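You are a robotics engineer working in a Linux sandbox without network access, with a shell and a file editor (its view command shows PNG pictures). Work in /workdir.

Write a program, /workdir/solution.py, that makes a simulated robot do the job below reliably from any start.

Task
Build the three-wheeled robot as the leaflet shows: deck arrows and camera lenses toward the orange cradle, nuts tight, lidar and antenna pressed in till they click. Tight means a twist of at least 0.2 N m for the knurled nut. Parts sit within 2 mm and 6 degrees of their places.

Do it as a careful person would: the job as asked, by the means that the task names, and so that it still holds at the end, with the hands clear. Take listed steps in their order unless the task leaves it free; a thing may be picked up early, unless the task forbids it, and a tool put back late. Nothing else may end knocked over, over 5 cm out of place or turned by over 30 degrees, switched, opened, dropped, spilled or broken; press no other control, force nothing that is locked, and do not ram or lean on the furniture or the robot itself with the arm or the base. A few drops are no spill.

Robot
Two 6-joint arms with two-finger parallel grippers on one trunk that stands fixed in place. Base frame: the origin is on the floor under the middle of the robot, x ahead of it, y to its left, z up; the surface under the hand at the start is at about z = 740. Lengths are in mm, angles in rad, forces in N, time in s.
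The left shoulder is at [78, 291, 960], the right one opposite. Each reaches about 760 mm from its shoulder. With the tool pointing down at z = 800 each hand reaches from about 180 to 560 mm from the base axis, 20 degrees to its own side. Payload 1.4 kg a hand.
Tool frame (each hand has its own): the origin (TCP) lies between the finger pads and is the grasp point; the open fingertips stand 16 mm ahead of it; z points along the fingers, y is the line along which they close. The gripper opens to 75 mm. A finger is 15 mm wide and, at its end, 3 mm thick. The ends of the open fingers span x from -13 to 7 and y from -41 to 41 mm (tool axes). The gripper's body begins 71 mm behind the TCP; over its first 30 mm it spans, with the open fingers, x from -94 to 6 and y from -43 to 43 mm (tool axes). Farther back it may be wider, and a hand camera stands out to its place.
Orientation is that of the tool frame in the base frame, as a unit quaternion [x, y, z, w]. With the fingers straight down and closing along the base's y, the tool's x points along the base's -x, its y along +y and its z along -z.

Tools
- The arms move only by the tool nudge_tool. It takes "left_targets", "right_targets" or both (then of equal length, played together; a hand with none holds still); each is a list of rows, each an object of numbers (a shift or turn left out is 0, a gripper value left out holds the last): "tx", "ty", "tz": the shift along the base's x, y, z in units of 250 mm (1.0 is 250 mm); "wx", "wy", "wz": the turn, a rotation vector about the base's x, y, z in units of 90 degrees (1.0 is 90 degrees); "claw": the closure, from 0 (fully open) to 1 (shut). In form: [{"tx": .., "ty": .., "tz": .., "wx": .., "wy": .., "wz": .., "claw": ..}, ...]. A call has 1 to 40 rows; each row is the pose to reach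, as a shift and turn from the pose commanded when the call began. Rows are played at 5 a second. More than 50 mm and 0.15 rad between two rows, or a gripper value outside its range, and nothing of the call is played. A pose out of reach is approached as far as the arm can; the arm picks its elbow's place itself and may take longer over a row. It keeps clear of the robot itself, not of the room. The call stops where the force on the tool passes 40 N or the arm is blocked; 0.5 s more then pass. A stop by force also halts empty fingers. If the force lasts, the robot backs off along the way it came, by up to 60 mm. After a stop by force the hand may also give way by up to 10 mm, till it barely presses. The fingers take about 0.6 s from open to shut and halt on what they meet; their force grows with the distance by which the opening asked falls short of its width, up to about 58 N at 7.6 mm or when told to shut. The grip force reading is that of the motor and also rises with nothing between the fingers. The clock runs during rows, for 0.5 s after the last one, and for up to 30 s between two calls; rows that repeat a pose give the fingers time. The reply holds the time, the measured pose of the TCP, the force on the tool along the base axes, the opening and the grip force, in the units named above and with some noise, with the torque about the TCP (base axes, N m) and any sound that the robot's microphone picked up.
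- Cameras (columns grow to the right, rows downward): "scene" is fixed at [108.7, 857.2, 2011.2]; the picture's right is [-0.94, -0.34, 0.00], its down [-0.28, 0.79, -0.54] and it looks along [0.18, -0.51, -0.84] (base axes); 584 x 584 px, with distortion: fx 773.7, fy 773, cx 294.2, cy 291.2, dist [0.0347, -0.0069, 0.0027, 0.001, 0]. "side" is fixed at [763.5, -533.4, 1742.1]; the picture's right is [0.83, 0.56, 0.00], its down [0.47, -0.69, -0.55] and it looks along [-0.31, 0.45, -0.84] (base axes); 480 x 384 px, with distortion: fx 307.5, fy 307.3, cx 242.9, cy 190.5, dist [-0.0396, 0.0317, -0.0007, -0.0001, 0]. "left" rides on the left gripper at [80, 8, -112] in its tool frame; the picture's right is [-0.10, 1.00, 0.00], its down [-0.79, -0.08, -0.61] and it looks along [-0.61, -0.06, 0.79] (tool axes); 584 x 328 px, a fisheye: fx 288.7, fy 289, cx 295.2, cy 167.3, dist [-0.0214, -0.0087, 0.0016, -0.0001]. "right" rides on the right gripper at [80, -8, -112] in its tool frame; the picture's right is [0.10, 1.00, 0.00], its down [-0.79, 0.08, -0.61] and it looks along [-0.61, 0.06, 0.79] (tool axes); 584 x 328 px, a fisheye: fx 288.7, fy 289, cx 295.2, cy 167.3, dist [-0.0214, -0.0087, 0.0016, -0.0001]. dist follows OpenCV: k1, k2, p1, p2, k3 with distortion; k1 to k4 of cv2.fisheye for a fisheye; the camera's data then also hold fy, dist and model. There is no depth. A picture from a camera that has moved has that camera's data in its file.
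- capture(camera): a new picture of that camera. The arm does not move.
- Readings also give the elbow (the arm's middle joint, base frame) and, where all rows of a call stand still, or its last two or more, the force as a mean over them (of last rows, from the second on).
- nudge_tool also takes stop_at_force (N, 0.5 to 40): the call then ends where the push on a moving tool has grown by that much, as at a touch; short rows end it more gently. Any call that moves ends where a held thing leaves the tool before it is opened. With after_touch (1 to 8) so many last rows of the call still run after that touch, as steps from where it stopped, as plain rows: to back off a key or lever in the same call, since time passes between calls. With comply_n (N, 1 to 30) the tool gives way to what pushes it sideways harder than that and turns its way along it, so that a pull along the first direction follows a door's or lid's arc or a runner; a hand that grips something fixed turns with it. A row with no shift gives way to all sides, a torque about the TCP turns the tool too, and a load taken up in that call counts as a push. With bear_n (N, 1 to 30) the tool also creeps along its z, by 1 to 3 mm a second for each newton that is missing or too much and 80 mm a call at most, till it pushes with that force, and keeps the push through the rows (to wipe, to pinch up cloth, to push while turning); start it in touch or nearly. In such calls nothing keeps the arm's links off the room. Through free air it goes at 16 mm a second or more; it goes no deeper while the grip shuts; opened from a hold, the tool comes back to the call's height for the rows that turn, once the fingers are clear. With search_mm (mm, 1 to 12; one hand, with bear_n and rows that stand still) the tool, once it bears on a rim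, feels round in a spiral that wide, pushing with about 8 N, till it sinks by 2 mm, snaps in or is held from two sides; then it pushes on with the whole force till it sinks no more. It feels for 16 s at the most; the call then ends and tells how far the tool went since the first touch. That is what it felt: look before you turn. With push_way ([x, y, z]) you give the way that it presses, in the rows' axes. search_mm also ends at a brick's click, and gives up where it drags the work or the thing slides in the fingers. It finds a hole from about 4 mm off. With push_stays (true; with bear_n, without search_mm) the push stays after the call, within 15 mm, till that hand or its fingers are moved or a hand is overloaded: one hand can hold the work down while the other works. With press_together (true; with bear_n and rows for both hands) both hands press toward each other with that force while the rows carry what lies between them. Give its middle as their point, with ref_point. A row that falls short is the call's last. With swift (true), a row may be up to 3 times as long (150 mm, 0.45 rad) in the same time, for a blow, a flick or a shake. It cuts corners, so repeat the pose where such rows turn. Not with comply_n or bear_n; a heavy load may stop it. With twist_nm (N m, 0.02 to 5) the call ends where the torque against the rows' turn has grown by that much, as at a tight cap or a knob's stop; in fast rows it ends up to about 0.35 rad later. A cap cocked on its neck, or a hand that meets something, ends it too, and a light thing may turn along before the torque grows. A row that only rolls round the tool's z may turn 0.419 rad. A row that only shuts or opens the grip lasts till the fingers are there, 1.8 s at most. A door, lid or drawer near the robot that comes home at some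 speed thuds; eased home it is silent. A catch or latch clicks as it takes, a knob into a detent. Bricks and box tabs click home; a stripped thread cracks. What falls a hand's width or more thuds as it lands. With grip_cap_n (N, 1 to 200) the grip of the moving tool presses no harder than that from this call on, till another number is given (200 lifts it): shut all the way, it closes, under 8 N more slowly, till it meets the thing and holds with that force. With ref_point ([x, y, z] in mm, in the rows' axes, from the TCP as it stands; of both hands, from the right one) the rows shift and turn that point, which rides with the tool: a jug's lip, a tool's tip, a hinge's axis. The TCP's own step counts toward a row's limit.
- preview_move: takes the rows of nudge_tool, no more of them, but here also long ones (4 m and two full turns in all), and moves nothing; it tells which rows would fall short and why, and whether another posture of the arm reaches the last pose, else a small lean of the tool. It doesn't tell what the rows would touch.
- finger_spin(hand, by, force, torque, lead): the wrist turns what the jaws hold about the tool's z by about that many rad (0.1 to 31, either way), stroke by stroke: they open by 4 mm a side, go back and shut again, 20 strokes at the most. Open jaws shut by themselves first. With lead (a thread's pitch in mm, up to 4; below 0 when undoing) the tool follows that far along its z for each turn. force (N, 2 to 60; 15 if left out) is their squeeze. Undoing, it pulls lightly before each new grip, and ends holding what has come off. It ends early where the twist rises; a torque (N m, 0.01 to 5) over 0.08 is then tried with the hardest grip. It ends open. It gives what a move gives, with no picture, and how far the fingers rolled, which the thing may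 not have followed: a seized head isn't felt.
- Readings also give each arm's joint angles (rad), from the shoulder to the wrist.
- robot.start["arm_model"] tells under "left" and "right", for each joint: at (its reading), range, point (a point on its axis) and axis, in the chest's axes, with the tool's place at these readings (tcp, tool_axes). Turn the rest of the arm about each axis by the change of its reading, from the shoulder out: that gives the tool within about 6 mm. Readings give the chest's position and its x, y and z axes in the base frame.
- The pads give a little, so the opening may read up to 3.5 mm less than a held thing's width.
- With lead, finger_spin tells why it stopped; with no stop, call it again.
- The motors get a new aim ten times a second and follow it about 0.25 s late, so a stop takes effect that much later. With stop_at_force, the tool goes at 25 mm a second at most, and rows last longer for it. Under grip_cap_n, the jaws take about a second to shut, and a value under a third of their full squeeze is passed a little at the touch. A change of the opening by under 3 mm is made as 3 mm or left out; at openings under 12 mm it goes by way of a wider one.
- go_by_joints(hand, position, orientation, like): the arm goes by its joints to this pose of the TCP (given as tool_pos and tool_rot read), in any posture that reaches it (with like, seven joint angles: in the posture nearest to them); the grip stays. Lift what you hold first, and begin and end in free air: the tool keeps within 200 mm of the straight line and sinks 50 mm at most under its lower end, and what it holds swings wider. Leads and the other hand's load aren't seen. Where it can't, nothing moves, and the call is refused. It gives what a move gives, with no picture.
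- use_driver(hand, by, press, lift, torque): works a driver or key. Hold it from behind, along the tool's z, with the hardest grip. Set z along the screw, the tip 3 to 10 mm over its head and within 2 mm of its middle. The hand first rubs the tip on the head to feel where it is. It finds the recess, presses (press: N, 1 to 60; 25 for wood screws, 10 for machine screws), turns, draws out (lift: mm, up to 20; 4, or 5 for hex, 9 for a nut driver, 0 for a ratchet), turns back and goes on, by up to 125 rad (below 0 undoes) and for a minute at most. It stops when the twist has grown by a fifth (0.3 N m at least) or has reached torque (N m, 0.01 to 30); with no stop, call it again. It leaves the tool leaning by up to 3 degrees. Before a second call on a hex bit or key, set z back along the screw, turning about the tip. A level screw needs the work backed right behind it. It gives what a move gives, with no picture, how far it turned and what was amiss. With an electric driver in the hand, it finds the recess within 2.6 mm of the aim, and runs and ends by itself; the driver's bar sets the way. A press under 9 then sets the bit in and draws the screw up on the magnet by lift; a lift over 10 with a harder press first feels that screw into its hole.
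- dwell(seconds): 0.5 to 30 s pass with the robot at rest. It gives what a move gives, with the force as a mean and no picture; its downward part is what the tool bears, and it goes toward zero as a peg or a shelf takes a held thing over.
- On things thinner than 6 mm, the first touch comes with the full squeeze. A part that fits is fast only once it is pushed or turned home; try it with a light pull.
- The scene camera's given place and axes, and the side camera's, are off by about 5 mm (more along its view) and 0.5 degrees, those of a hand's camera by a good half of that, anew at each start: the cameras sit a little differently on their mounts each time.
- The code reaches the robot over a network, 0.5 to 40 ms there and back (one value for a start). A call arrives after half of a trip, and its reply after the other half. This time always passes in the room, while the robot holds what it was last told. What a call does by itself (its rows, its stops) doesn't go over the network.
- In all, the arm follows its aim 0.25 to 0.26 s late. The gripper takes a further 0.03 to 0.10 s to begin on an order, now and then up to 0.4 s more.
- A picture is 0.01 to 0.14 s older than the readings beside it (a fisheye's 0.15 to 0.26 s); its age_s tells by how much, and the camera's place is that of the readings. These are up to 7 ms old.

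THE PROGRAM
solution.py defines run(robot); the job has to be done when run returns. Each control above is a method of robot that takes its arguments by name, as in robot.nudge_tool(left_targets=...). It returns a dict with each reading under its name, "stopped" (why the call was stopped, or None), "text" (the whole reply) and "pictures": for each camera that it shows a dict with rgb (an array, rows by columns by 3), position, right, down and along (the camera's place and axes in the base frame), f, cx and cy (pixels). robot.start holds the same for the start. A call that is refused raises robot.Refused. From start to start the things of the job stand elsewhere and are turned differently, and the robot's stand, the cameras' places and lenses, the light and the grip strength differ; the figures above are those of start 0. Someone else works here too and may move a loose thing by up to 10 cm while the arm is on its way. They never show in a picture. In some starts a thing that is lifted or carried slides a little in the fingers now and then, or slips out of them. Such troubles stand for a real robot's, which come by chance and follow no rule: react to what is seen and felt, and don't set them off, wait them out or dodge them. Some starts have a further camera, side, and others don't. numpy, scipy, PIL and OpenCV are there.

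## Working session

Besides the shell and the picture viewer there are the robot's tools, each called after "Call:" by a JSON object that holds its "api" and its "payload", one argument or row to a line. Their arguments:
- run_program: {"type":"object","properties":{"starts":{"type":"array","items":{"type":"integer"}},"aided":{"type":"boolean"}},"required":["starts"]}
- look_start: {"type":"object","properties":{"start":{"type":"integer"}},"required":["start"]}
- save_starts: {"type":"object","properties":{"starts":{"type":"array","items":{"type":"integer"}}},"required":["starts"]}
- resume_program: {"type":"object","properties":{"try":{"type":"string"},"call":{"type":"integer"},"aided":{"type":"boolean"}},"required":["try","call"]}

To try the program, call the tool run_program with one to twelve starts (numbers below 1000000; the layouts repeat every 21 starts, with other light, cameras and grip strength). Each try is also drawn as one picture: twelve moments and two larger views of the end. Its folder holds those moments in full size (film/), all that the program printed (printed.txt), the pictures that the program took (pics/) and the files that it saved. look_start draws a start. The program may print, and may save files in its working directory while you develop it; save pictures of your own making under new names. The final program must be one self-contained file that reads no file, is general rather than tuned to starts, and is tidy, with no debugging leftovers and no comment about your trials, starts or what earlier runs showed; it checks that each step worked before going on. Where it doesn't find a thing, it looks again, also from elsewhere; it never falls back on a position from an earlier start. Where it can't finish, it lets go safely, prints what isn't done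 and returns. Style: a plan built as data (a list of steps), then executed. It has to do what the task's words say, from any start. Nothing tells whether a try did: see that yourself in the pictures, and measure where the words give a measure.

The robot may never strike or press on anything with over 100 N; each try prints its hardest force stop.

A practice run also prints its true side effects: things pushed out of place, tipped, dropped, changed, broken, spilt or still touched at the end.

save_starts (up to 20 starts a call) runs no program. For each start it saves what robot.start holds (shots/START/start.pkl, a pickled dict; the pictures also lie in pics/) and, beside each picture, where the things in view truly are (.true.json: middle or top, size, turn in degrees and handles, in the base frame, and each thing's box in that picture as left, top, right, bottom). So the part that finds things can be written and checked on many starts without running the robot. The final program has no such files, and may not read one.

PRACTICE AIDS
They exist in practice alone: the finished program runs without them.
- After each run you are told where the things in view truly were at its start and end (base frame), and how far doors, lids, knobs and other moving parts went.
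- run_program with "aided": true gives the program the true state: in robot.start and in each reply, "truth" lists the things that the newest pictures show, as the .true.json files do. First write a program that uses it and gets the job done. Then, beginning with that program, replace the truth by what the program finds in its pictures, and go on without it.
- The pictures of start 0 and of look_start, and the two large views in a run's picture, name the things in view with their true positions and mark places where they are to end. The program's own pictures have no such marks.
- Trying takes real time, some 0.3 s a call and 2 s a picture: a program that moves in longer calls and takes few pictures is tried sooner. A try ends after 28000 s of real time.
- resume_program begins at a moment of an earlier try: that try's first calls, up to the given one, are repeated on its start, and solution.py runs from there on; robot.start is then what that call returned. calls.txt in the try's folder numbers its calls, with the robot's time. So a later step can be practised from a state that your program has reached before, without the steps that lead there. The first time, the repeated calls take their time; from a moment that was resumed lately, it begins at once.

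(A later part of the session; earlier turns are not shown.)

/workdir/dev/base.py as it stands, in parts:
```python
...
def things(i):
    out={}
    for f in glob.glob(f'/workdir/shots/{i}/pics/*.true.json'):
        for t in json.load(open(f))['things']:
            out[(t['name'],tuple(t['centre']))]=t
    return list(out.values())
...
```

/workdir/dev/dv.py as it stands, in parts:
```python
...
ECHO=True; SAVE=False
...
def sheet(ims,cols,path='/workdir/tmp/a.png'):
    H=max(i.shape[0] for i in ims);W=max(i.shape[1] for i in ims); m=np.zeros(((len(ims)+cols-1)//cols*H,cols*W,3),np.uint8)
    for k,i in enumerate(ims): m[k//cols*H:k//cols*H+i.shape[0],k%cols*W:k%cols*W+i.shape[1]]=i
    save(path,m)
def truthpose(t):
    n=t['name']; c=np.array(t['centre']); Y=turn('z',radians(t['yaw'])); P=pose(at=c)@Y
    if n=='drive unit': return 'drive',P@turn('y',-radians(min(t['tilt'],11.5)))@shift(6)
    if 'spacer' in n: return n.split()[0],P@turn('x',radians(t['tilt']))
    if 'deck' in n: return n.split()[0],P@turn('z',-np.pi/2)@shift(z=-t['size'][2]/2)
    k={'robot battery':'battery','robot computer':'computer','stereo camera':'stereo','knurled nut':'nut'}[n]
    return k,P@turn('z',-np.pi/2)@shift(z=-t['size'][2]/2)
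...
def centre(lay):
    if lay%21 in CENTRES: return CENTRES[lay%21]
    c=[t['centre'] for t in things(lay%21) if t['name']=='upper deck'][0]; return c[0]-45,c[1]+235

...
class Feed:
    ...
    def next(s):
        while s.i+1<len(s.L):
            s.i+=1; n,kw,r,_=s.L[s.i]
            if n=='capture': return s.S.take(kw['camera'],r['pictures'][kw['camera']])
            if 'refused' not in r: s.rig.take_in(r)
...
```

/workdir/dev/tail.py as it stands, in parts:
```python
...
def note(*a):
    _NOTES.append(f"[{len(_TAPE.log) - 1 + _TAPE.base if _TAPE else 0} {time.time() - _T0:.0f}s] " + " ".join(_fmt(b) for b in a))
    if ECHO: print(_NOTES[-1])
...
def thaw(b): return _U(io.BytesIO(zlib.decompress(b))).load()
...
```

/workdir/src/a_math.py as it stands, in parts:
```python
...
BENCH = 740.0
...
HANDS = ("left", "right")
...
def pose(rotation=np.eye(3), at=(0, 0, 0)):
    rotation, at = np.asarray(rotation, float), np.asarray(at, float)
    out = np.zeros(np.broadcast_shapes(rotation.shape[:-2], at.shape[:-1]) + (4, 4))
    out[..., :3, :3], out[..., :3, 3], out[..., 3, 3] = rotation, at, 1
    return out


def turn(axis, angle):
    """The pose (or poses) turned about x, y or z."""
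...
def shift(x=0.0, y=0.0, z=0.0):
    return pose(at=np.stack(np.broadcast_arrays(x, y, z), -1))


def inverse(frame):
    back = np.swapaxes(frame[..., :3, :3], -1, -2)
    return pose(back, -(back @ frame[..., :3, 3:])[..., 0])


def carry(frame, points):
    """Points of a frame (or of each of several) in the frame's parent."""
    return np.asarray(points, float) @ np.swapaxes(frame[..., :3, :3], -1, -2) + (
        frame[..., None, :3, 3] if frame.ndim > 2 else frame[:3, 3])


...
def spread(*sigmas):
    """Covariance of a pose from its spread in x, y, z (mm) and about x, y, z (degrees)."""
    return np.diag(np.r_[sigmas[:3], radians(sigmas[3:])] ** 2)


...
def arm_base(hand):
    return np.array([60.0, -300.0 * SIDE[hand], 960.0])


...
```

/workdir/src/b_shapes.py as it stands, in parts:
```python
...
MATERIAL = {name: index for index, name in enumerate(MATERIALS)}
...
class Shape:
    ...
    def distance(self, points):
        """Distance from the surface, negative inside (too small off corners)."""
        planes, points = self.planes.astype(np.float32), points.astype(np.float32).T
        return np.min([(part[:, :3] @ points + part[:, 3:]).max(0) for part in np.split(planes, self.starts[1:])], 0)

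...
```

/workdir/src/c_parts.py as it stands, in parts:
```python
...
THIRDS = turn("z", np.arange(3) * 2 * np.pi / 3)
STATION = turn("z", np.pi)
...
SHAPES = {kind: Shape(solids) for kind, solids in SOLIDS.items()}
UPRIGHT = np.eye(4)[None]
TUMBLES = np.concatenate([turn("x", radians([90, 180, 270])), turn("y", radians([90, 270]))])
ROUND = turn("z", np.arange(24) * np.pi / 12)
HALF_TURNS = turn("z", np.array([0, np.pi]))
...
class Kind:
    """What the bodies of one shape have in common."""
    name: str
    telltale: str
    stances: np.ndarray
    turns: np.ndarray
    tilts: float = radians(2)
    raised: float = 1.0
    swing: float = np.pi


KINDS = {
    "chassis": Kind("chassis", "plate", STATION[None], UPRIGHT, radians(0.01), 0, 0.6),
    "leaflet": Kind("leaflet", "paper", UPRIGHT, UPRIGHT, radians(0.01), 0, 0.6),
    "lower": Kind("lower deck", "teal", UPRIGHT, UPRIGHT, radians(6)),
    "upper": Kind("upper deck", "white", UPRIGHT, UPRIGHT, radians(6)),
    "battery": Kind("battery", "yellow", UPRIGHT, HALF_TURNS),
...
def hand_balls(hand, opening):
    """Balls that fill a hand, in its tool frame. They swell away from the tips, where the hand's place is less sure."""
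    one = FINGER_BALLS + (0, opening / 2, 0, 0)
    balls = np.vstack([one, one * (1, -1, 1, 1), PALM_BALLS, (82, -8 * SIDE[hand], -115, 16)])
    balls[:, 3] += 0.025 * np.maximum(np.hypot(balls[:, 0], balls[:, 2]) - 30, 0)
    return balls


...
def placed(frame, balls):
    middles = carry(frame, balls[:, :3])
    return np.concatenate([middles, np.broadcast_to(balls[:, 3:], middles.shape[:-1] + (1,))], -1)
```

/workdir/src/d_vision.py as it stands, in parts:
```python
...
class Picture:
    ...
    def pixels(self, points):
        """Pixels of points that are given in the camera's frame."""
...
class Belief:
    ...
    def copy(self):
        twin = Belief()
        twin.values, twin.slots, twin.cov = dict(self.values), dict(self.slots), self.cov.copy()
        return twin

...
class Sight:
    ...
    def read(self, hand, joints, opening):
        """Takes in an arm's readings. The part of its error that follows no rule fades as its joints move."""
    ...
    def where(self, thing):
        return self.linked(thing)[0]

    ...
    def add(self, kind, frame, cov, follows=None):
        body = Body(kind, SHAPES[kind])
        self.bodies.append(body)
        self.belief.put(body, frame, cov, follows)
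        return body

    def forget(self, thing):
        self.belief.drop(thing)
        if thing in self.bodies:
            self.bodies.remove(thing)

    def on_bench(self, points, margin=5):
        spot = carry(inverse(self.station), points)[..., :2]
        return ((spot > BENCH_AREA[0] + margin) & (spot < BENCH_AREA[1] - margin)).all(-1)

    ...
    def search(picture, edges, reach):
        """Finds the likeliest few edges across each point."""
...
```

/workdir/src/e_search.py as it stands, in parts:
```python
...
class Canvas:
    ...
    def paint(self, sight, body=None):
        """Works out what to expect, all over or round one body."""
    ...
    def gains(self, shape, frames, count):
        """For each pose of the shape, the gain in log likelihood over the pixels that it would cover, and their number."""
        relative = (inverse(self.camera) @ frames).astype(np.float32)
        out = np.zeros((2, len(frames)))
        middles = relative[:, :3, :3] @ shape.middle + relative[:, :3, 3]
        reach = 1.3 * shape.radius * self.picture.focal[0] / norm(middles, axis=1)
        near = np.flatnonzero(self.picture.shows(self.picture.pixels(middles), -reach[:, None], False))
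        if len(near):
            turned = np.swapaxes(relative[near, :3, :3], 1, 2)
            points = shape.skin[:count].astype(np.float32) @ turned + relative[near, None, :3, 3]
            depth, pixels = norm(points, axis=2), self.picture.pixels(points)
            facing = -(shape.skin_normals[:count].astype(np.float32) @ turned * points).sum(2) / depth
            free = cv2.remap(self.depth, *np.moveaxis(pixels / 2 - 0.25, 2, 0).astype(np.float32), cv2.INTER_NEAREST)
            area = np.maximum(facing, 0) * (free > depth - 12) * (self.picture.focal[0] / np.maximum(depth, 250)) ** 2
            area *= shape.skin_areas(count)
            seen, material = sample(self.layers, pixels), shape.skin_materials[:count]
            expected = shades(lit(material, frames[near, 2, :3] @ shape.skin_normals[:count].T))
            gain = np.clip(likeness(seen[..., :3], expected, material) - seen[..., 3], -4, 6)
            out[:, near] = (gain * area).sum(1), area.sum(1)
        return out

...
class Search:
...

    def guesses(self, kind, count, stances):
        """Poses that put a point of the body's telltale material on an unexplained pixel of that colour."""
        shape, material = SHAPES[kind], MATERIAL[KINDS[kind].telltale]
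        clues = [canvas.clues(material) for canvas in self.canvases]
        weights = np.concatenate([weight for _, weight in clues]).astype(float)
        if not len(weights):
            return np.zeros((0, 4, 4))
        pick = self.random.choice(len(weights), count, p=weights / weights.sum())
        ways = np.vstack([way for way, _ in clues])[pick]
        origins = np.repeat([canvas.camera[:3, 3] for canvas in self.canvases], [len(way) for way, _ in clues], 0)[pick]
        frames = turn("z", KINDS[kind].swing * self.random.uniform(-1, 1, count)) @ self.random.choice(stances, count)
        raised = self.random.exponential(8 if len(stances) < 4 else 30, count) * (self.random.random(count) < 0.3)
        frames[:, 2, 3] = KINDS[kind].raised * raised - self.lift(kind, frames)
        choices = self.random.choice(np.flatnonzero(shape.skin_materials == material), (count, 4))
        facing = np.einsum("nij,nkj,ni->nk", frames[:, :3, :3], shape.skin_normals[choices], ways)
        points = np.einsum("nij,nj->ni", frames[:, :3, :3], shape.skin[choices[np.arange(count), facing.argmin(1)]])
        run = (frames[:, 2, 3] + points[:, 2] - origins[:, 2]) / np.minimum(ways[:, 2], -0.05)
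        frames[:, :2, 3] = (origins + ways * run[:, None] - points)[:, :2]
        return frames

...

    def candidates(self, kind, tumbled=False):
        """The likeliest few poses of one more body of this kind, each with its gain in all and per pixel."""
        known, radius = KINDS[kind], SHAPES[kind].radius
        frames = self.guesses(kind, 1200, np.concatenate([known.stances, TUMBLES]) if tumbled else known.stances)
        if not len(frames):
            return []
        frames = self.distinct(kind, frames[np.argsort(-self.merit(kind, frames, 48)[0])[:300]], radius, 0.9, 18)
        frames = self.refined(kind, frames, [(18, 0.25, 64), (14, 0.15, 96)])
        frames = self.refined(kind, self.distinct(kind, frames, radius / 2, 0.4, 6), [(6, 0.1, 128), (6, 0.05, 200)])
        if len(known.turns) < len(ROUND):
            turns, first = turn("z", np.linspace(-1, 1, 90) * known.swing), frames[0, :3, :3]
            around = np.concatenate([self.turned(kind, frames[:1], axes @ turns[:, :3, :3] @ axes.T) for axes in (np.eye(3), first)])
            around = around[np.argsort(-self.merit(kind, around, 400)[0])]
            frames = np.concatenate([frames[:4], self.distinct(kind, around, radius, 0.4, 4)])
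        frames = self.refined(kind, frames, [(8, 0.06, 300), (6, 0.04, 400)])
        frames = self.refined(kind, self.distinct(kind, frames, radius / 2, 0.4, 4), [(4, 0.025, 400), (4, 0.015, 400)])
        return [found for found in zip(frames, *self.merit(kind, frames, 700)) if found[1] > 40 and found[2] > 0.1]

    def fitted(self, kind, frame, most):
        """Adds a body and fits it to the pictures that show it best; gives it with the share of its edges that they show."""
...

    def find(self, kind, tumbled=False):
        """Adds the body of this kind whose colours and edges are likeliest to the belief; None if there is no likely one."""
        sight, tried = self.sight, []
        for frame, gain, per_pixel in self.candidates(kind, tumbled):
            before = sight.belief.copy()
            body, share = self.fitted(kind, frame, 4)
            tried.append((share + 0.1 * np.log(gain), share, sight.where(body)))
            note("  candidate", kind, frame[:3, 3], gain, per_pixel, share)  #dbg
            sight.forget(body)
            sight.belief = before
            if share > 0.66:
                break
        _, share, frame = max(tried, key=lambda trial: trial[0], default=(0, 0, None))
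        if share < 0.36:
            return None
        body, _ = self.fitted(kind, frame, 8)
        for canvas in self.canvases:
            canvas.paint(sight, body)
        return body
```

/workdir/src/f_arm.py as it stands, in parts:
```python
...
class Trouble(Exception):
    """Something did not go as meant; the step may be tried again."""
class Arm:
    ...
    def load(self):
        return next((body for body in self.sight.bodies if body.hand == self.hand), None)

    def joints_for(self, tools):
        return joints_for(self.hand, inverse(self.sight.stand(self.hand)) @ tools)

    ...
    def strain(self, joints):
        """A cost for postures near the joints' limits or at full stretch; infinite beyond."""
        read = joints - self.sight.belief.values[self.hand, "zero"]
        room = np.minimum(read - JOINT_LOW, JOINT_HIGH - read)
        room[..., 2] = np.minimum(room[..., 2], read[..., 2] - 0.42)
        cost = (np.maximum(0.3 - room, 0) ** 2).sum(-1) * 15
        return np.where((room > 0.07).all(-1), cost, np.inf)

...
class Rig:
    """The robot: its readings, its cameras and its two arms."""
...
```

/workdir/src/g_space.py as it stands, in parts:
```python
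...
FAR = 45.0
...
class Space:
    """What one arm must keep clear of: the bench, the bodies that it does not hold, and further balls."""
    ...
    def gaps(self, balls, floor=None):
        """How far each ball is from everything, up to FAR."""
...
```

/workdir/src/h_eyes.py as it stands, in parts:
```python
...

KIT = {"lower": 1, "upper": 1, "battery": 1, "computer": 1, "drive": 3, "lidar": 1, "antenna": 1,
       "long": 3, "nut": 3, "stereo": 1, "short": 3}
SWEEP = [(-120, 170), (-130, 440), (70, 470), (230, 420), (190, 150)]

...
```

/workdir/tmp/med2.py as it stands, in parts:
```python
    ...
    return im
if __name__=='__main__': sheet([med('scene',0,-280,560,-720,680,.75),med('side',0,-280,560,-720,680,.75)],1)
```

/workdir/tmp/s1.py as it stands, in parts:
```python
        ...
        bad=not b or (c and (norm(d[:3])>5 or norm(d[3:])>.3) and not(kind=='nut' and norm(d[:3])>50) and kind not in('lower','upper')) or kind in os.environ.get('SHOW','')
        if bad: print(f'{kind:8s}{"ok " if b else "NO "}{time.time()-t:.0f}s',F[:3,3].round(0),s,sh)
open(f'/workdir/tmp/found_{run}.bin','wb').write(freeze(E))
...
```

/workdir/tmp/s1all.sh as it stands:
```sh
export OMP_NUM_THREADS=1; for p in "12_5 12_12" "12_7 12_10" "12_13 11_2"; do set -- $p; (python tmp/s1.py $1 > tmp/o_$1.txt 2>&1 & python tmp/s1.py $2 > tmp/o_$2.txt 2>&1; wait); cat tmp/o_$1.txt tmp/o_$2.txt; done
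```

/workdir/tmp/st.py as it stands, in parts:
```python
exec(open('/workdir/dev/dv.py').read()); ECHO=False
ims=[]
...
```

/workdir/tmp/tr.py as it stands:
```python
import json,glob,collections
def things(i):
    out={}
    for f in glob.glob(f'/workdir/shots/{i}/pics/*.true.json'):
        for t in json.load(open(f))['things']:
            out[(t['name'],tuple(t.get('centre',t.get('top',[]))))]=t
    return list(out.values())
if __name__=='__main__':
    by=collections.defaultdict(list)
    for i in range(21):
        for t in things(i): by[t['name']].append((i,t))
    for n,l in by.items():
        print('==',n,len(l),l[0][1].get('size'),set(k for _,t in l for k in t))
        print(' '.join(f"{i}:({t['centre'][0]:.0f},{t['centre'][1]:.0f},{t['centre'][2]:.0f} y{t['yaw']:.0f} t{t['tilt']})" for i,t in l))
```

View /workdir/tmp/a.png

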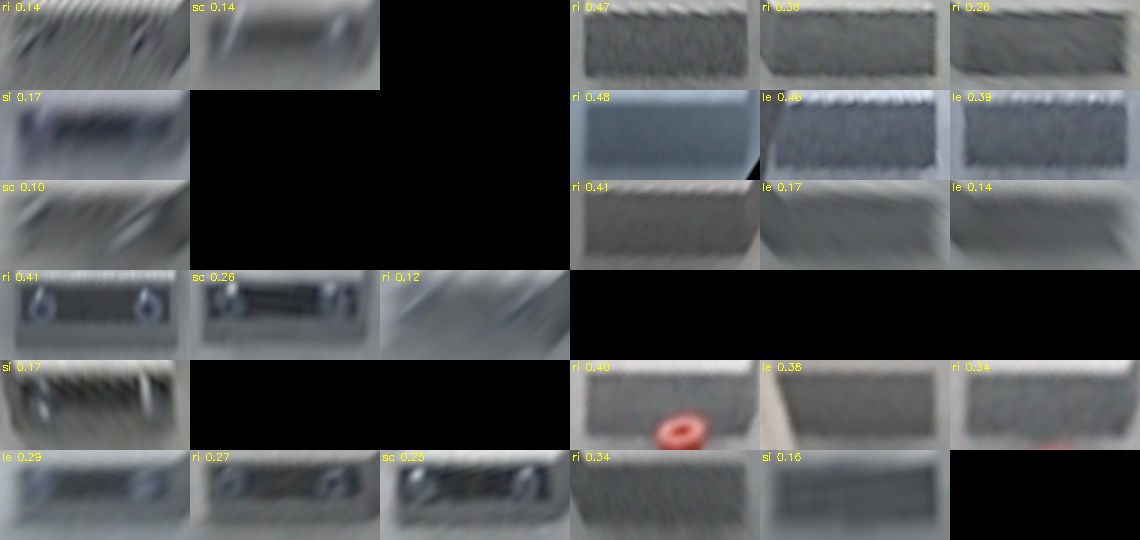

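```bash
cd /workdir && python - <<'EOF'
import re
s=open('src/c_parts.py').read()
s=s.replace("    telltale: str\n","")
s=re.sub(r'(Kind\("[a-z ]+"), "[a-z]+",',r'\1,',s)
open('src/c_parts.py','w').write(s)
s=open('src/e_search.py').read()
s=s.replace('''    def guesses(self, kind, count, stances):
        """Poses that put a point of the body's telltale material on an unexplained pixel of that colour."""
        shape, material = SHAPES[kind], MATERIAL[KINDS[kind].telltale]
        clues =''','''    def guesses(self, kind, material, count, stances):
        """Poses that put a point of this material on an unexplained pixel of its colour."""
        shape = SHAPES[kind]
        clues =''')
s=s.replace('''    def candidates(self, kind, tumbled=False):''','''    def candidates(self, kind, tumbled=False, barred=()):''')
s=s.replace('''        frames = self.guesses(kind, 1200, np.concatenate([known.stances, TUMBLES]) if tumbled else known.stances)
        if not len(frames):
''','''        stances, areas = np.concatenate([known.stances, TUMBLES]) if tumbled else known.stances, SHAPES[kind].material_areas
        materials = np.flatnonzero((areas > 0.08 * areas.max()) & (np.arange(len(areas)) != MATERIAL["unknown"]))
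        frames = np.concatenate([self.guesses(kind, material, 1400 // len(materials), stances) for material in materials])
        for place in barred:
            frames = frames[norm(frames[:, :3, 3] - place, axis=1) > 1.5 * radius]
        if not len(frames):
''')
a=s.index('        sight, tried = self.sight, []')
s=s[:a]+'''        sight, barred = self.sight, []
        for attempt in range(3):
            tried = []
            for frame, gain, per_pixel in self.candidates(kind, tumbled and attempt > 0, barred[:4 * attempt - 4]):
                before = sight.belief.copy()
                body, share = self.fitted(kind, frame, 4)
                tried.append((share + 0.1 * np.log(gain), share, sight.where(body)))
                note("  candidate", kind, frame[:3, 3], gain, per_pixel, share)  #dbg
                barred.append(frame[:3, 3])
                sight.forget(body)
                sight.belief = before
                if share > 0.66:
                    break
            _, share, frame = max(tried, key=lambda trial: trial[0], default=(0, 0, None))
            if share > 0.36:
                body, _ = self.fitted(kind, frame, 8)
                for canvas in self.canvases:
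                    canvas.paint(sight, body)
                return body
        return None
'''
s=s.replace("self.candidates(kind, tumbled and attempt > 0, barred[:4 * attempt - 4])","self.candidates(kind, attempt == 1, barred if attempt == 2 else ())").replace("def find(self, kind, tumbled=False):","def find(self, kind):")
open('src/e_search.py','w').write(s)
s=open('src/h_eyes.py').read()
s=s.replace('''"lidar": 1, "antenna": 1,
       "long": 3, "nut": 3, "stereo": 1, "short": 3}''','''"long": 3, "nut": 3,
       "lidar": 1, "stereo": 1, "antenna": 1, "short": 3}''')
open('src/h_eyes.py','w').write(s)
EOF
SHOW=antenna bash tmp/s1all.sh
```

```text
12_5 canv 4.3
drive   ok 2s [523. 469. 762.] err [ 1.  1. -0.] [16. 12. -5.] 17590 1.4 0.57 | 1810 2.1 0.00 | 1602 1.8 0.00 | 1358 2.0 0.00
stereo  ok 1s [ 452. -454.  737.] err [-0.  1. -3.] [  1.  -0. 180.] 9524 1.2 0.79
antenna ok 1s [ 614. -410.  753.]  4666 3.8 0.82
total 33
12_12 canv 4.0
drive   NO 7s [-6.  5. -0.] err [-209. -139. -762.] [ 9.  9. 86.] 496 0.8 0.00 | 322 1.2 0.00 | 185 2.1 0.00 | 9420 1.0 0.00 | 7614 0.8 0.00 | 7060 0.8 0.00 | 7986 1.0 0.00 | 1275 2.4 0.27 | 987 1.5 0.25 | 1022 2.2 0.20 | 131 0.8 0.00
stereo  ok 1s [ 277. -156.  740.] err [ 1. -0. -0.] [ -1.   3. 180.] 10385 1.6 0.67
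antenna ok 1s [ 466. -358.  755.]  4048 2.3 0.75
total 39
12_7 canv 4.4
antenna ok 2s [ 616. -511.  753.]  8216 2.0 0.00 | 7013 2.1 0.00 | 4799 2.6 0.00 | 4912 3.7 0.90
total 35
12_10 canv 4.5
antenna ok 1s [ 615. -310.  750.]  6017 3.0 0.78
total 39
12_13 canv 3.7
antenna ok 1s [ 615. -310.  754.]  6653 3.6 0.80
total 34
11_2 canv 3.6
antenna ok 1s [ 615. -410.  755.]  4676 3.3 0.82
total 32
```

```bash
cd /workdir && python - <<'EOF'
s=open('src/e_search.py').read()
s=s.replace("- seen[..., 3], -4, 6)","- seen[..., 3], -min(4, count / 40), 6)")
s=s.replace('''the gain in log likelihood over the pixels that it would cover, and their number."""''','''the gain in log likelihood over the pixels that it would cover, and their number.

        The fewer points of its skin are used, the rougher the poses are taken to be, and the less a mismatch costs.
        """''')
open('src/e_search.py','w').write(s)
EOF
SHOW=none bash tmp/s1all.sh
```

```text
12_5 canv 4.7
drive   ok 2s [523. 469. 762.] err [ 1.  1. -0.] [15. 12. -5.] 18868 1.6 0.56 | 9584 0.8 0.24 | 7999 0.9 0.59 | 1725 2.0 0.00
stereo  ok 1s [ 452. -454.  737.] err [-0.  1. -3.] [  1.  -0. 180.] 9567 1.2 0.79
total 32
12_12 canv 4.1
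stereo  ok 1s [ 277. -156.  740.] err [ 1. -0. -0.] [ -1.   3. 180.] 10397 1.6 0.67
total 35
12_7 canv 4.2
total 34
12_10 canv 4.2
total 34
12_13 canv 4.1
total 33
11_2 canv 3.9
total 33
```

```bash
cd /workdir
cat > src/i_grasps.py <<'EOF'
# ---------------------------------------------------------------- grasps and moves

ACROSS = turn("z", np.pi / 2)
PAD = np.array([(4.9, 13), (-3.6, 13), (-22, -8), (4.9, -8)])

# Pairs of faces that the pads can take: the frame between them, whose y is the line of closing, then their
# distance and their half sizes along x and z. A cylinder is touched along a line, so one half size is 0.
HANDLES = {
    "drive": [(np.eye(4), 35.1, 13.5, 14.4)],
    "short": [(np.eye(4), 14, 0, 15)],
    "long": [(np.eye(4), 14, 0, 25)],
    "lower": [(shift(-8.1, 0, 10) @ ACROSS, 42.4, 39, 6), (shift(52.1, 0, 7.5) @ ACROSS, 40.4, 31, 3.5),
              (shift(52.1, 0, 7.5), 62.4, 20, 3.5)],
    "upper": [*((shift(z=10.5) @ way, 37, 0, 6.5) for way in ROUND[:12]), (shift(57.9, 0, 7.5) @ ACROSS, 30.3, 36, 3.5)],
    "nut": [(shift(z=11.65), 26.2, 0, 5.3)],
    "battery": [(shift(z=15) @ ACROSS, 35.3, 35.5, 15)],
    "computer": [(shift(z=8.35) @ ACROSS, 33, 27.6, 8.35), (shift(z=8.35), 55.2, 16.5, 8.35)],
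    "stereo": [(shift(z=14) @ ACROSS, 22.6, 14, 14), (shift(z=14), 64.6, 11.3, 14)],
    "lidar": [(shift(z=32.8), 46.2, 0, 10.5)],
    "antenna": [(shift(z=12.2), 12.7, 0, 12.2), (shift(z=50), 8.3, 0, 20)],
}


class Grasps:
    """The tool poses, in a part's frame, at which the pads hold it firmly and nothing else of the hand touches it."""

    def __init__(self, kind):
        shape, found, pad = SHAPES[kind], [], ConvexHull(PAD).equations
        leans = turn("y", np.pi + radians(np.arange(-180, 180, 7.5)))
        for frame, width, half_x, half_z in HANDLES[kind]:
            face = np.array([(x, 0, z) for x in np.arange(-half_x, half_x + 0.1) for z in np.arange(-half_z, half_z + 0.1, 0.5)])
            anchors = np.linspace(-half_z, half_z + 3, int(half_z / 4) + 5)
            tools = (shift(z=anchors)[:, None, None] @ leans[:, None] @ HALF_TURNS @ shift(z=-7)).reshape(-1, 4, 4)
            points = carry(inverse(tools), face)[..., ::2]
            touch = (points @ pad[:, :2].T + pad[:, 2] < 0).all(-1)[..., None]
            count = touch.sum(1) + 1e-6
            middle = (points * touch).sum(1) / count
            extent = np.sqrt(((points - middle[:, None]) ** 2 * touch).sum((1, 2)) / count[:, 0])
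            tools = frame @ tools
            balls = placed(tools, hand_balls("left", width + 5))
            gap = (shape.distance(balls[..., :3].reshape(-1, 3)).reshape(len(tools), -1) - balls[..., 3]).min(1)
            lever = norm(tools[:, :3, 3] + 7 * tools[:, :3, 2] - shape.middle, axis=1)
            cost = (3.5 / np.maximum(extent, 0.1)) ** 2 + (lever / 50) ** 2 + np.maximum(width - 58, 0) / 8
            found += [(tools[k], width, cost[k]) for k in np.flatnonzero((extent > 1.9) & (gap > 0.5))]
        self.tools, self.widths, self.costs = (np.array(column) for column in zip(*found))


@dataclass
class Move:
    """One pick and one put of a part. Its frames are those of the part, taken round to suit the grasp."""
    arm: Arm
    grasp: np.ndarray
    width: float
    turn: np.ndarray
    target: np.ndarray
    final: bool


class Planner:
    """Chooses hand and grasp for taking a part to its seat, or to a spot on the bench from which that is easier."""

    def __init__(self, rig):
        self.rig, self.sight, self.grasps = rig, rig.sight, {kind: Grasps(kind) for kind in HANDLES}

    def costs(self, body, frames, rise, careful=True, chosen=None):
        """For each arm, part frame and grasp, how awkward it is to come straight down on the part by that rise."""
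        grasps, out = self.grasps[body.kind], []
        tools = frames[:, None] @ grasps.tools
        for arm in self.rig.arms.values():
            cost = np.full(tools.shape[:2], np.inf)
            low = (tools[..., 2, :] @ np.c_[LOW_BALLS[:, :3], np.ones(len(LOW_BALLS))].T - LOW_BALLS[:, 3]).min(-1)
            index = np.nonzero((low > BENCH) & (tools[..., 2, 2] < 0.05) & (True if chosen is None else chosen[len(out)]))
            ends = arm.joints_for(shift(z=[0, rise])[:, None] @ tools[index])
            cost[index] = arm.strain(ends).mean(0) + 0.8 * (1 + tools[index][:, 2, 2])
            if careful:
                space = Space(arm, skip=[body])
                for width in np.unique(grasps.widths):
                    index = np.nonzero(np.isfinite(cost) & (grasps.widths == width))
                    if len(index[0]):
                        heights = shift(z=rise * np.linspace(0, 1, 3 + int(rise / 40)) ** 1.5)[:, None]
                        balls = arm.balls(arm.joints_for(heights @ tools[index]), width + 7, loaded=False)
                        gap = np.nan_to_num(space.gaps(balls).min((0, 2)))
                        cost[index] += np.where(gap > 0.7, np.maximum(6 - gap, 0) ** 2 / 14, np.inf)
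            out.append(cost)
        return np.array(out)

    def spots(self, body):
        """Part frames at free places on the bench, as (place and stance, turn that doesn't matter, 4, 4), and their costs."""
        sight, shape, known = self.sight, body.shape, KINDS[body.kind]
        places = np.c_[sight.random.uniform((215, -600), (620, 600), (700, 2)), np.full(700, BENCH)]
        reach = norm((shape.corners - shape.middle)[:, :2], axis=1).max()
        ring = carry(ROUND[::2], [(0, 0, 6), (reach / 2, 0, 6), (reach + 5, 0, 6), (reach + 25, 0, 35), (reach + 30, 0, 90)])
        balls = np.concatenate([places[:, None] + ring.reshape(-1, 3), np.zeros((700, 60, 1))], -1)
        room = Space(self.rig.arms["left"], skip=[body]).gaps(balls, floor=1).min(1)
        room[~sight.on_bench(places, reach + 25)] = 0
        far = np.min([norm((places - arm_base(hand))[:, :2], axis=1) for hand in HANDS], 0)
        chosen = []
        for k in np.argsort(abs(far - 380) / 8 - np.minimum(room, 25)):
            if room[k] > 4 and len(chosen) < 14 and (norm(places[chosen] - places[k], axis=1) > 70).all():
                chosen.append(k)
        stance = known.stances[0] @ shift(*-shape.middle)
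        stance = shift(z=-carry(stance, shape.corners)[:, 2].min()) @ stance
        headings = UPRIGHT if len(known.turns) >= len(ROUND) else ROUND[:len(ROUND) // len(known.turns)]
        frames = pose(at=places[chosen])[:, None, None] @ headings[:, None] @ stance @ known.turns
        return frames.reshape(-1, len(known.turns), 4, 4), np.repeat(np.maximum(25 - room[chosen], 0) / 15, len(headings))

    def plan(self, body, seats, seat_costs, rise):
        """The first move of the cheapest way to any of these seat frames."""
        grasps, turns = self.grasps[body.kind], KINDS[body.kind].turns
        picks = self.costs(body, self.sight.where(body) @ turns, HOVER)
        puts = self.costs(body, seats, rise) + seat_costs[:, None]
        taken, seated = picks.min(1) + grasps.costs, puts.min(1)
        if not np.isfinite(taken).any():
            return None
        onward, final = seated, np.isfinite(seated)
        if (taken + seated).min() > taken.min() + (seated + grasps.costs).min() + DETOUR:
            spots, spot_costs = self.spots(body)
            rests = self.costs(body, spots.reshape(-1, 4, 4), HOVER, careful=False).reshape(2, *spots.shape[:2], -1)
            checked = set()
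            while True:
                onward, rest = seated, rests.min(2)
                for _ in range(2):
                    values = (rest + (onward + grasps.costs)[:, None]).min((0, 2)) + spot_costs + DETOUR
                    detours = rest + values[:, None]
                    onward = np.minimum(seated, detours.min(1))
                side, grasp = np.unravel_index((taken + onward).argmin(), taken.shape)
                spot = detours[side, :, grasp].argmin()
                if spot in checked or seated[side, grasp] <= onward[side, grasp]:
                    break
                checked.add(spot)
                rests[:, spot] = self.costs(body, spots[spot], HOVER)
            final = seated <= onward
        total = taken + onward
        note("plan", body.kind, "direct", (taken + seated).min(), "best", total.min(), "pick", taken.min(), "seat", (seated + grasps.costs).min())  #dbg
        if not np.isfinite(total).any():
            raise Trouble(f"no grasp takes the {KINDS[body.kind].name} to its place")
        side, grasp = np.unravel_index(total.argmin(), total.shape)
        target = seats[puts[side, :, grasp].argmin()] if final[side, grasp] else spots[spot, rests[side, spot, :, grasp].argmin()]
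        return Move(self.rig.arms[HANDS[side]], grasps.tools[grasp], grasps.widths[grasp],
                    turns[picks[side, :, grasp].argmin()], target, final[side, grasp])


HOVER, DETOUR = 45.0, 2.5
LOW_BALLS = np.array([(82, 0, -115, 18), (5, 0, 14.5, 1.5), (-3, 0, 14.5, 1.5), (-85, 0, -66, 14), (-44, 0, -165, 35)])
EOF
cat > tmp/p1.py <<'EOF'
exec(open('/workdir/dev/dv.py').read()); ECHO=False
class R: pass
SEATS=[('drive',T@shift(78,0,45),11.4) for T in THIRDS]+[('short',T@shift(-66,0,45),101) for T in THIRDS]+[('lower',shift(z=60),71),('computer',shift(52,0,64),7),('battery',shift(-8,0,64),12)]+[('long',T@shift(-66,0,89),67) for T in THIRDS]+[('upper',shift(z=114),17)]+[('nut',T@shift(-66,0,118),13) for T in THIRDS]+[('antenna',shift(-30.2,52,126.6),12),('lidar',shift(z=122.7),8),('stereo',shift(58,0,118),7)]
def world(lay):
    r=R(); r.start=load(lay); rig=Rig(r); S=rig.sight; rig.floor=BENCH; z=spread(*[.01]*6)
    for h in HANDS: S.belief.values[h,'base']=pose(at=arm_base(h))
    c=centre(lay); c=(round((c[0]-25)/50)*50+25,round((c[1]-30)/50)*50+30)
    S.station=shift(*c,BENCH); C=S.station@STATION; S.add('chassis',C,z); S.add('racks',S.station,z); S.add('leaflet',shift(c[0]+215,c[1],BENCH),z)
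    for k,T in map(truthpose,things(lay)): S.add(k,T,z)
    S.add('antenna',S.station@shift(90,-391,14),z); S.add('lidar',S.station@shift(-120,-470,0),z); S.add('nut',S.station@shift(-60,-500,0),z)
    return rig,C
if __name__=='__main__':
  P=None
  for lay in map(int,sys.argv[1:]):
    rig,C=world(lay); S=rig.sight; t=time.time()
    if P is None: P=Planner(rig); print({k:len(g.costs) for k,g in P.grasps.items()},time.time()-t)
    P.rig,P.sight=rig,S; out=[]; t=time.time()
    for kind,T,entry in SEATS:
        body=next((b for b in S.bodies if b.kind==kind and not b.seated),None)
        if body is None: out.append(kind[:3]+':none'); S.add(kind,C@T,spread(*[.01]*6)).seated=True; continue
        lifts=np.array([0,12,24,36]) if kind in('short','long') else np.zeros(1); turns=KINDS[kind].turns
        seats=(shift(z=lifts)[:,None]@C@T@turns).reshape(-1,4,4); s=''
        for hop in range(4):
            _NOTES.clear()
            try: m=P.plan(body,seats,np.repeat(lifts/24,len(turns)),entry+12)
            except Trouble: s+='NOWAY'+_NOTES[-1].split('pick')[1].replace(' ','_'); break
            if m is None: p=S.where(body); s+=f'NOPICK({p[0,3]:.0f},{p[1,3]:.0f},y{np.degrees(np.arctan2(p[1,0],p[0,0])):.0f})'; break
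            a,b=S.where(body)@m.turn@m.grasp,m.target@m.grasp
            s+=f"{m.arm.hand[0].upper()}{np.degrees(np.arccos(-a[2,2])):.0f}>{np.degrees(np.arccos(-b[2,2])):.0f}"; S.belief.values[body]=m.target
            if m.final: s+='/'+_NOTES[-1].split('best ')[1].split('.')[0]; break
        out.append(kind[:3]+':'+s); S.belief.values[body]=C@T; body.seated=True
    print(lay,C[:2,3],f'{time.time()-t:.0f}s',' '.join(out),flush=True)
EOF
export OMP_NUM_THREADS=1; python tmp/p1.py 0 3
```

```text
bash:  4830 Killed                     python tmp/p1.py 0 3
```

```bash
cd /workdir && python - <<'EOF'
s=open('src/i_grasps.py').read()
s=s.replace("anchors = np.linspace(-half_z, half_z + 3, int(half_z / 4) + 5)","anchors = np.linspace(-half_z - 3, half_z + 3, int(half_z / 5) + 7)")
s=s.replace('''        self.tools, self.widths, self.costs = (np.array(column) for column in zip(*found))
''','''        tools, widths, costs = (np.array(column) for column in zip(*found))
        signs = ((KINDS[kind].turns[:, None] @ tools) * np.sqrt(np.arange(2, 18)).reshape(4, 4)).sum((2, 3)).min(0)
        unlike = np.unique(signs.round(5), return_index=True)[1]
        self.tools, self.widths, self.costs = tools[unlike], widths[unlike], costs[unlike]
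''')
a=s.index("            if careful:"); b=s.index("            out.append(cost)")
s=s[:a]+'''            if careful:
                space, gaps = Space(arm, skip=[body]), np.where(np.isfinite(cost), FAR, 0)
                for height, width in itertools.product(rise * np.linspace(0, 1, 3 + int(rise / 40)) ** 1.5, set(grasps.widths)):
                    index = np.argwhere((gaps > 0.7) & (grasps.widths == width))
                    for first in range(0, len(index), 1000):
                        chunk = tuple(index[first:first + 1000].T)
                        balls = arm.balls(arm.joints_for(shift(z=height) @ tools[chunk]), width + 7, loaded=False)
                        gaps[chunk] = np.minimum(gaps[chunk], np.nan_to_num(space.gaps(balls).min(1)))
                cost += np.where(gaps > 0.7, np.maximum(6 - gaps, 0) ** 2 / 14, np.inf)
'''+s[b:]
s=s.replace(", careful=True, chosen=None)",", careful=True)").replace(" & (True if chosen is None else chosen[len(out)])","")
open('src/i_grasps.py','w').write(s)
EOF
export OMP_NUM_THREADS=1; ulimit -v 3000000; python tmp/p1.py 0 3
```

```text
{'drive': 500, 'short': 201, 'long': 256, 'lower': 105, 'upper': 412, 'nut': 266, 'battery': 480, 'computer': 768, 'stereo': 1728, 'lidar': 344, 'antenna': 613} 2.4701931476593018
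0 [425. -20.] 18s dri:L18>8/0 dri:L33>23/2 dri:L27>15/0 sho:L52>52/1 sho:R15>15/0 sho:R15>15/0 low:L0>0L23>23/1 com:L30>30/3 bat:L8>8/0 lon:R23>23/0 lon:R15>15/0 lon:L8>8/0 upp:R15>15/1 nut:R30>30/2 nut:R8>8/3 nut:R0>0/1 ant:R15>15/0 lid:R15>15/0 ste:R0>0/0
3 [475.  30.] 13s dri:L4>7/0 dri:L0>11L34>23/2 dri:L4>7/0 sho:L52>52/1 sho:L23>23/0 sho:L15>15/0 low:L23>23/1 com:L52>52/4 bat:NOPICK(688,510,y56) lon:R38>38/0 lon:R23>23/0 lon:R8>8/0 upp:R30>30/1 nut:L38>38/2 nut:R38>38/2 nut:R0>0/2 ant:R23>23/0 lid:R23>23/0 ste:R15>15/0
```

```bash
cd /workdir && export OMP_NUM_THREADS=1; (python tmp/p1.py 1 2 4 5 6 7 8 9 10 > tmp/o1.txt 2>&1 & python tmp/p1.py 11 12 13 14 15 16 17 18 19 20 > tmp/o2.txt 2>&1; wait); cat tmp/o1.txt tmp/o2.txt | python -c "
import sys,re
for l in sys.stdin:
    if l[0]=='{': continue
    h,t=l.split('s ',1); w=[x for x in t.split() if 'NO' in x or x.count('>')>1 or re.search('/([4-9]|\d\d)',x) or re.search('[>LR]([5-9]\d)',x)]
    print(h,' '.join(w))"
```

```text
1 [525.  30.] 12 dri:NOWAY_0.20_seat_inf dri:NOWAY_0.26_seat_inf sho:R52>52/1 sho:R52>52/1 low:L22>22L38>38/3 com:L52>52/4 upp:R52>52/2
2 [525. -20.] 11 dri:NOWAY_0.23_seat_inf dri:NOWAY_0.23_seat_inf sho:L52>52/1 low:L8>8L23>23NOWAY_0.48_seat_3.13 com:NOPICK(727,384,y95) lon:R60>60/1 upp:R52>52/2
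4 [475. -70.] 14 dri:L11>11R26>15/1 sho:L52>52/1 com:L52>52/4 lon:NOPICK(261,-267,y-76) nut:NOPICK(415,-570,y0)
5 [525. -20.] 10 dri:NOWAY_0.23_seat_inf dri:NOWAY_0.23_seat_inf sho:L52>52/1 low:NOWAY_2.30_seat_3.13 bat:NOPICK(728,375,y-164) upp:R52>52/2 nut:NOPICK(753,-381,y-21)
6 [475.  30.] 15 dri:L0>11L34>23/2 sho:L52>52/1 low:L7>7L23>23/1 upp:R52>52/2
7 [ 525. -120.] 12 dri:L26>26L19>30/1 dri:R30>19R26>15/0 dri:L0>11R34>23/2 sho:R52>52/1 low:L23>23L22>22R38>38/3 lon:R14>68/1
8 [475.  30.] 14 dri:L27>26L19>8/0 sho:L52>52/1 low:L7>7L23>23/1
9 [575.  30.] 8 dri:NOWAY_0.31_seat_inf dri:NOWAY_0.22_seat_inf sho:L52>52/1 sho:R52>52/1 low:NOWAY_1.12_seat_3.39 com:NOPICK(757,462,y102) bat:NOWAY_0.30_seat_inf upp:R52>52/2 nut:NOPICK(736,122,y48)
10 [525.  80.] 10 dri:NOWAY_0.31_seat_inf sho:L52>52/1 sho:R52>52/1 low:L22>22L30>30/1 bat:NOPICK(778,411,y-43) lon:NOPICK(610,-255,y-25) upp:R52>52/2
11 [425. -20.] 21 dri:L3>4R4>7/0 sho:R0>0R52>52/1
12 [375.  30.] 20 dri:NOPICK(203,144,y-86) sho:NOPICK(455,-314,y174) low:L0>0L23>23/1
13 [525.  80.] 11 dri:NOWAY_0.23_seat_inf sho:L52>52/1 sho:L52>52/1 sho:R52>52/1 low:L0>0/5 com:NOPICK(721,526,y-16) upp:R52>52/2 ste:NOPICK(780,-293,y-25)
14 [425. -20.] 20 dri:L26>26R26>15/0 sho:R52>52/1
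15 [525.  80.] 11 dri:NOWAY_0.20_seat_inf sho:L52>52/1 sho:L52>52/1 lon:R52>52/0 upp:R52>52/2
16 [425. -20.] 19 dri:L27>26L19>8/0 sho:R52>52/1 ste:R0>0R0>0/0
17 [425.  80.] 17 dri:L0>11L19>8/0 sho:R52>52/1 bat:NOPICK(577,522,y-174) lon:NOPICK(294,-73,y-82) ste:R52>52/1
18 [475. -70.] 14 dri:R45>34R19>30/1 dri:L0>11R34>23/2 sho:R52>52/1 sho:R52>52/1 low:L0>0L38>38/3 com:NOPICK(786,257,y59) nut:NOPICK(353,-523,y127)
19 [425.  80.] 20 dri:L0>11L19>8/0 com:L38>38L15>15/2
20 [575.  30.] 8 dri:NOWAY_0.23_seat_inf dri:NOWAY_0.22_seat_inf sho:L52>52/1 sho:R52>52/1 low:NOWAY_2.30_seat_3.39 com:NOPICK(755,312,y62) bat:NOWAY_0.56_seat_inf upp:R52>52/2 nut:R52>52/3<string>:5: SyntaxWarning: invalid escape sequence '\d'
<string>:5: SyntaxWarning: invalid escape sequence '\d'
```

```bash
cd /workdir && N=360 python tmp/v1.py 12_10 570,315,750,150 && cp tmp/a.png tmp/m0.png && N=360 python tmp/v1.py 12_7 570,115,750,150 && python -c "
import cv2,numpy as np
cv2.imwrite('tmp/a.png',np.vstack([cv2.imread(f'tmp/{n}.png') for n in ('m0','a')]))"; python tmp/tr.py | grep -A1 "lower deck" | cut -c1-900
```

```text
== lower deck 21 [172.0, 172.0, 17.0] {'foot_top_z', 'tilt', 'yaw', 'centre', 'name', 'size', 'box'}
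0:(481,221,760 y-170 t0) 1:(624,243,760 y180 t8) 2:(555,227,760 y-9 t0) 3:(511,281,760 y-2 t0) 4:(520,165,760 y-90 t0) 5:(601,221,760 y-95 t0) 6:(560,250,760 y-166 t0) 7:(603,211,756 y7 t5) 8:(559,250,760 y-180 t0) 9:(586,269,760 y-163 t0) 10:(623,302,760 y-179 t8) 11:(470,215,760 y-90 t0) 12:(452,271,760 y169 t0) 13:(570,315,760 y-90 t0) 14:(470,215,760 y-90 t0) 15:(612,318,760 y-6 t0) 16:(470,215,760 y-90 t0) 17:(470,315,760 y-90 t0) 18:(512,232,759 y169 t7) 19:(454,326,760 y7 t0) 20:(620,265,760 y-90 t0)
```

View /workdir/tmp/a.png

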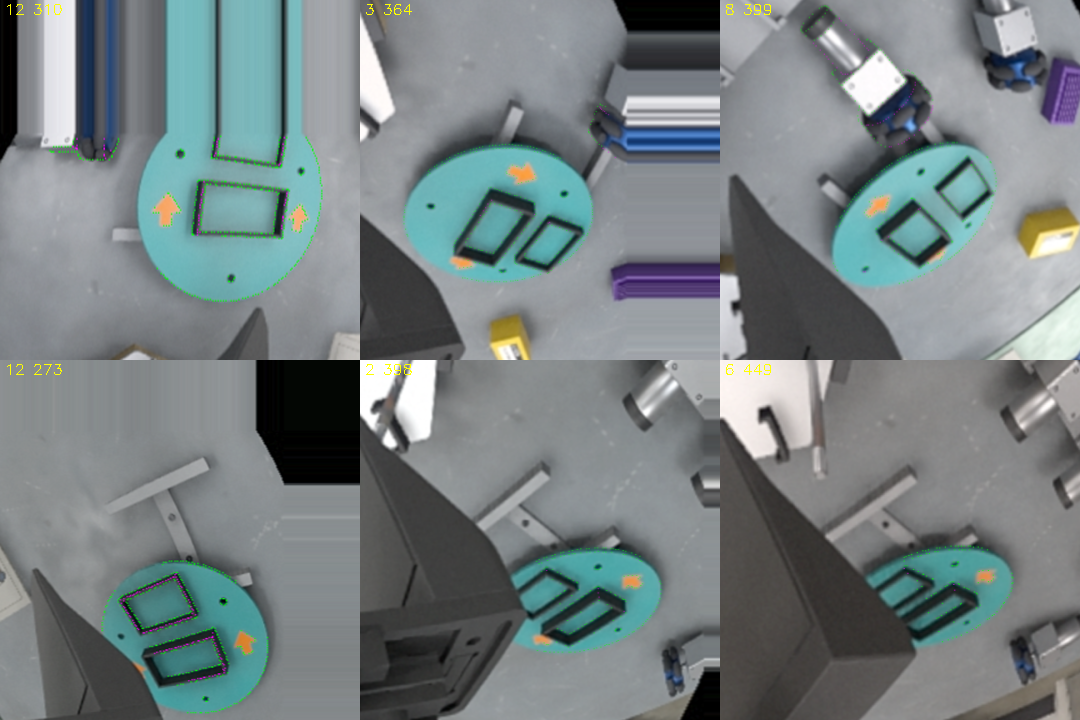

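```bash
cd /workdir && cat > tmp/or.py <<'EOF'
exec(open('/workdir/dev/dv.py').read()); ECHO=False
def orth(S,p,F,z,x0,x1,y0,y1,s=2):
    X,Y=np.meshgrid(np.arange(x1,x0,-1/s),np.arange(y1,y0,-1/s),indexing='ij')
    uv=p.pixels(carry(inverse(S.where(p))@F,np.stack([X,Y,0*X+z],-1).reshape(-1,3))).reshape(*X.shape,2).astype(np.float32)
    im=cv2.remap(p.rgb,uv[...,0],uv[...,1],cv2.INTER_CUBIC)
    for x in range(-(-x0//20)*20,x1,20): cv2.putText(im,str(x),(0,int((x1-x)*s)+3),0,.3,(255,255,0)); im[int((x1-x)*s)-1:int((x1-x)*s),::4]=(255,255,0)
    for y in range(-(-y0//20)*20,y1,20): cv2.putText(im,str(y),(int((y1-y)*s)-8,8),0,.3,(255,255,0)); im[::4,int((y1-y)*s)-1:int((y1-y)*s)]=(255,255,0)
    return im
if __name__=='__main__':
    E=thaw(open(f'/workdir/tmp/found_12_7.bin','rb').read()); S=E.sight; F=S.where(E.chassis)@STATION
    E2=thaw(open(f'/workdir/tmp/found_12_10.bin','rb').read()); S2=E2.sight; F2=S2.where(E2.chassis)@STATION
    sheet([orth(S,E.album[12],F,12,-60,150,140,330,2.5),orth(S2,E2.album[3],F2,12,-60,150,140,330,2.5)],2)
EOF
python tmp/or.py
```

```text
(no output)
```

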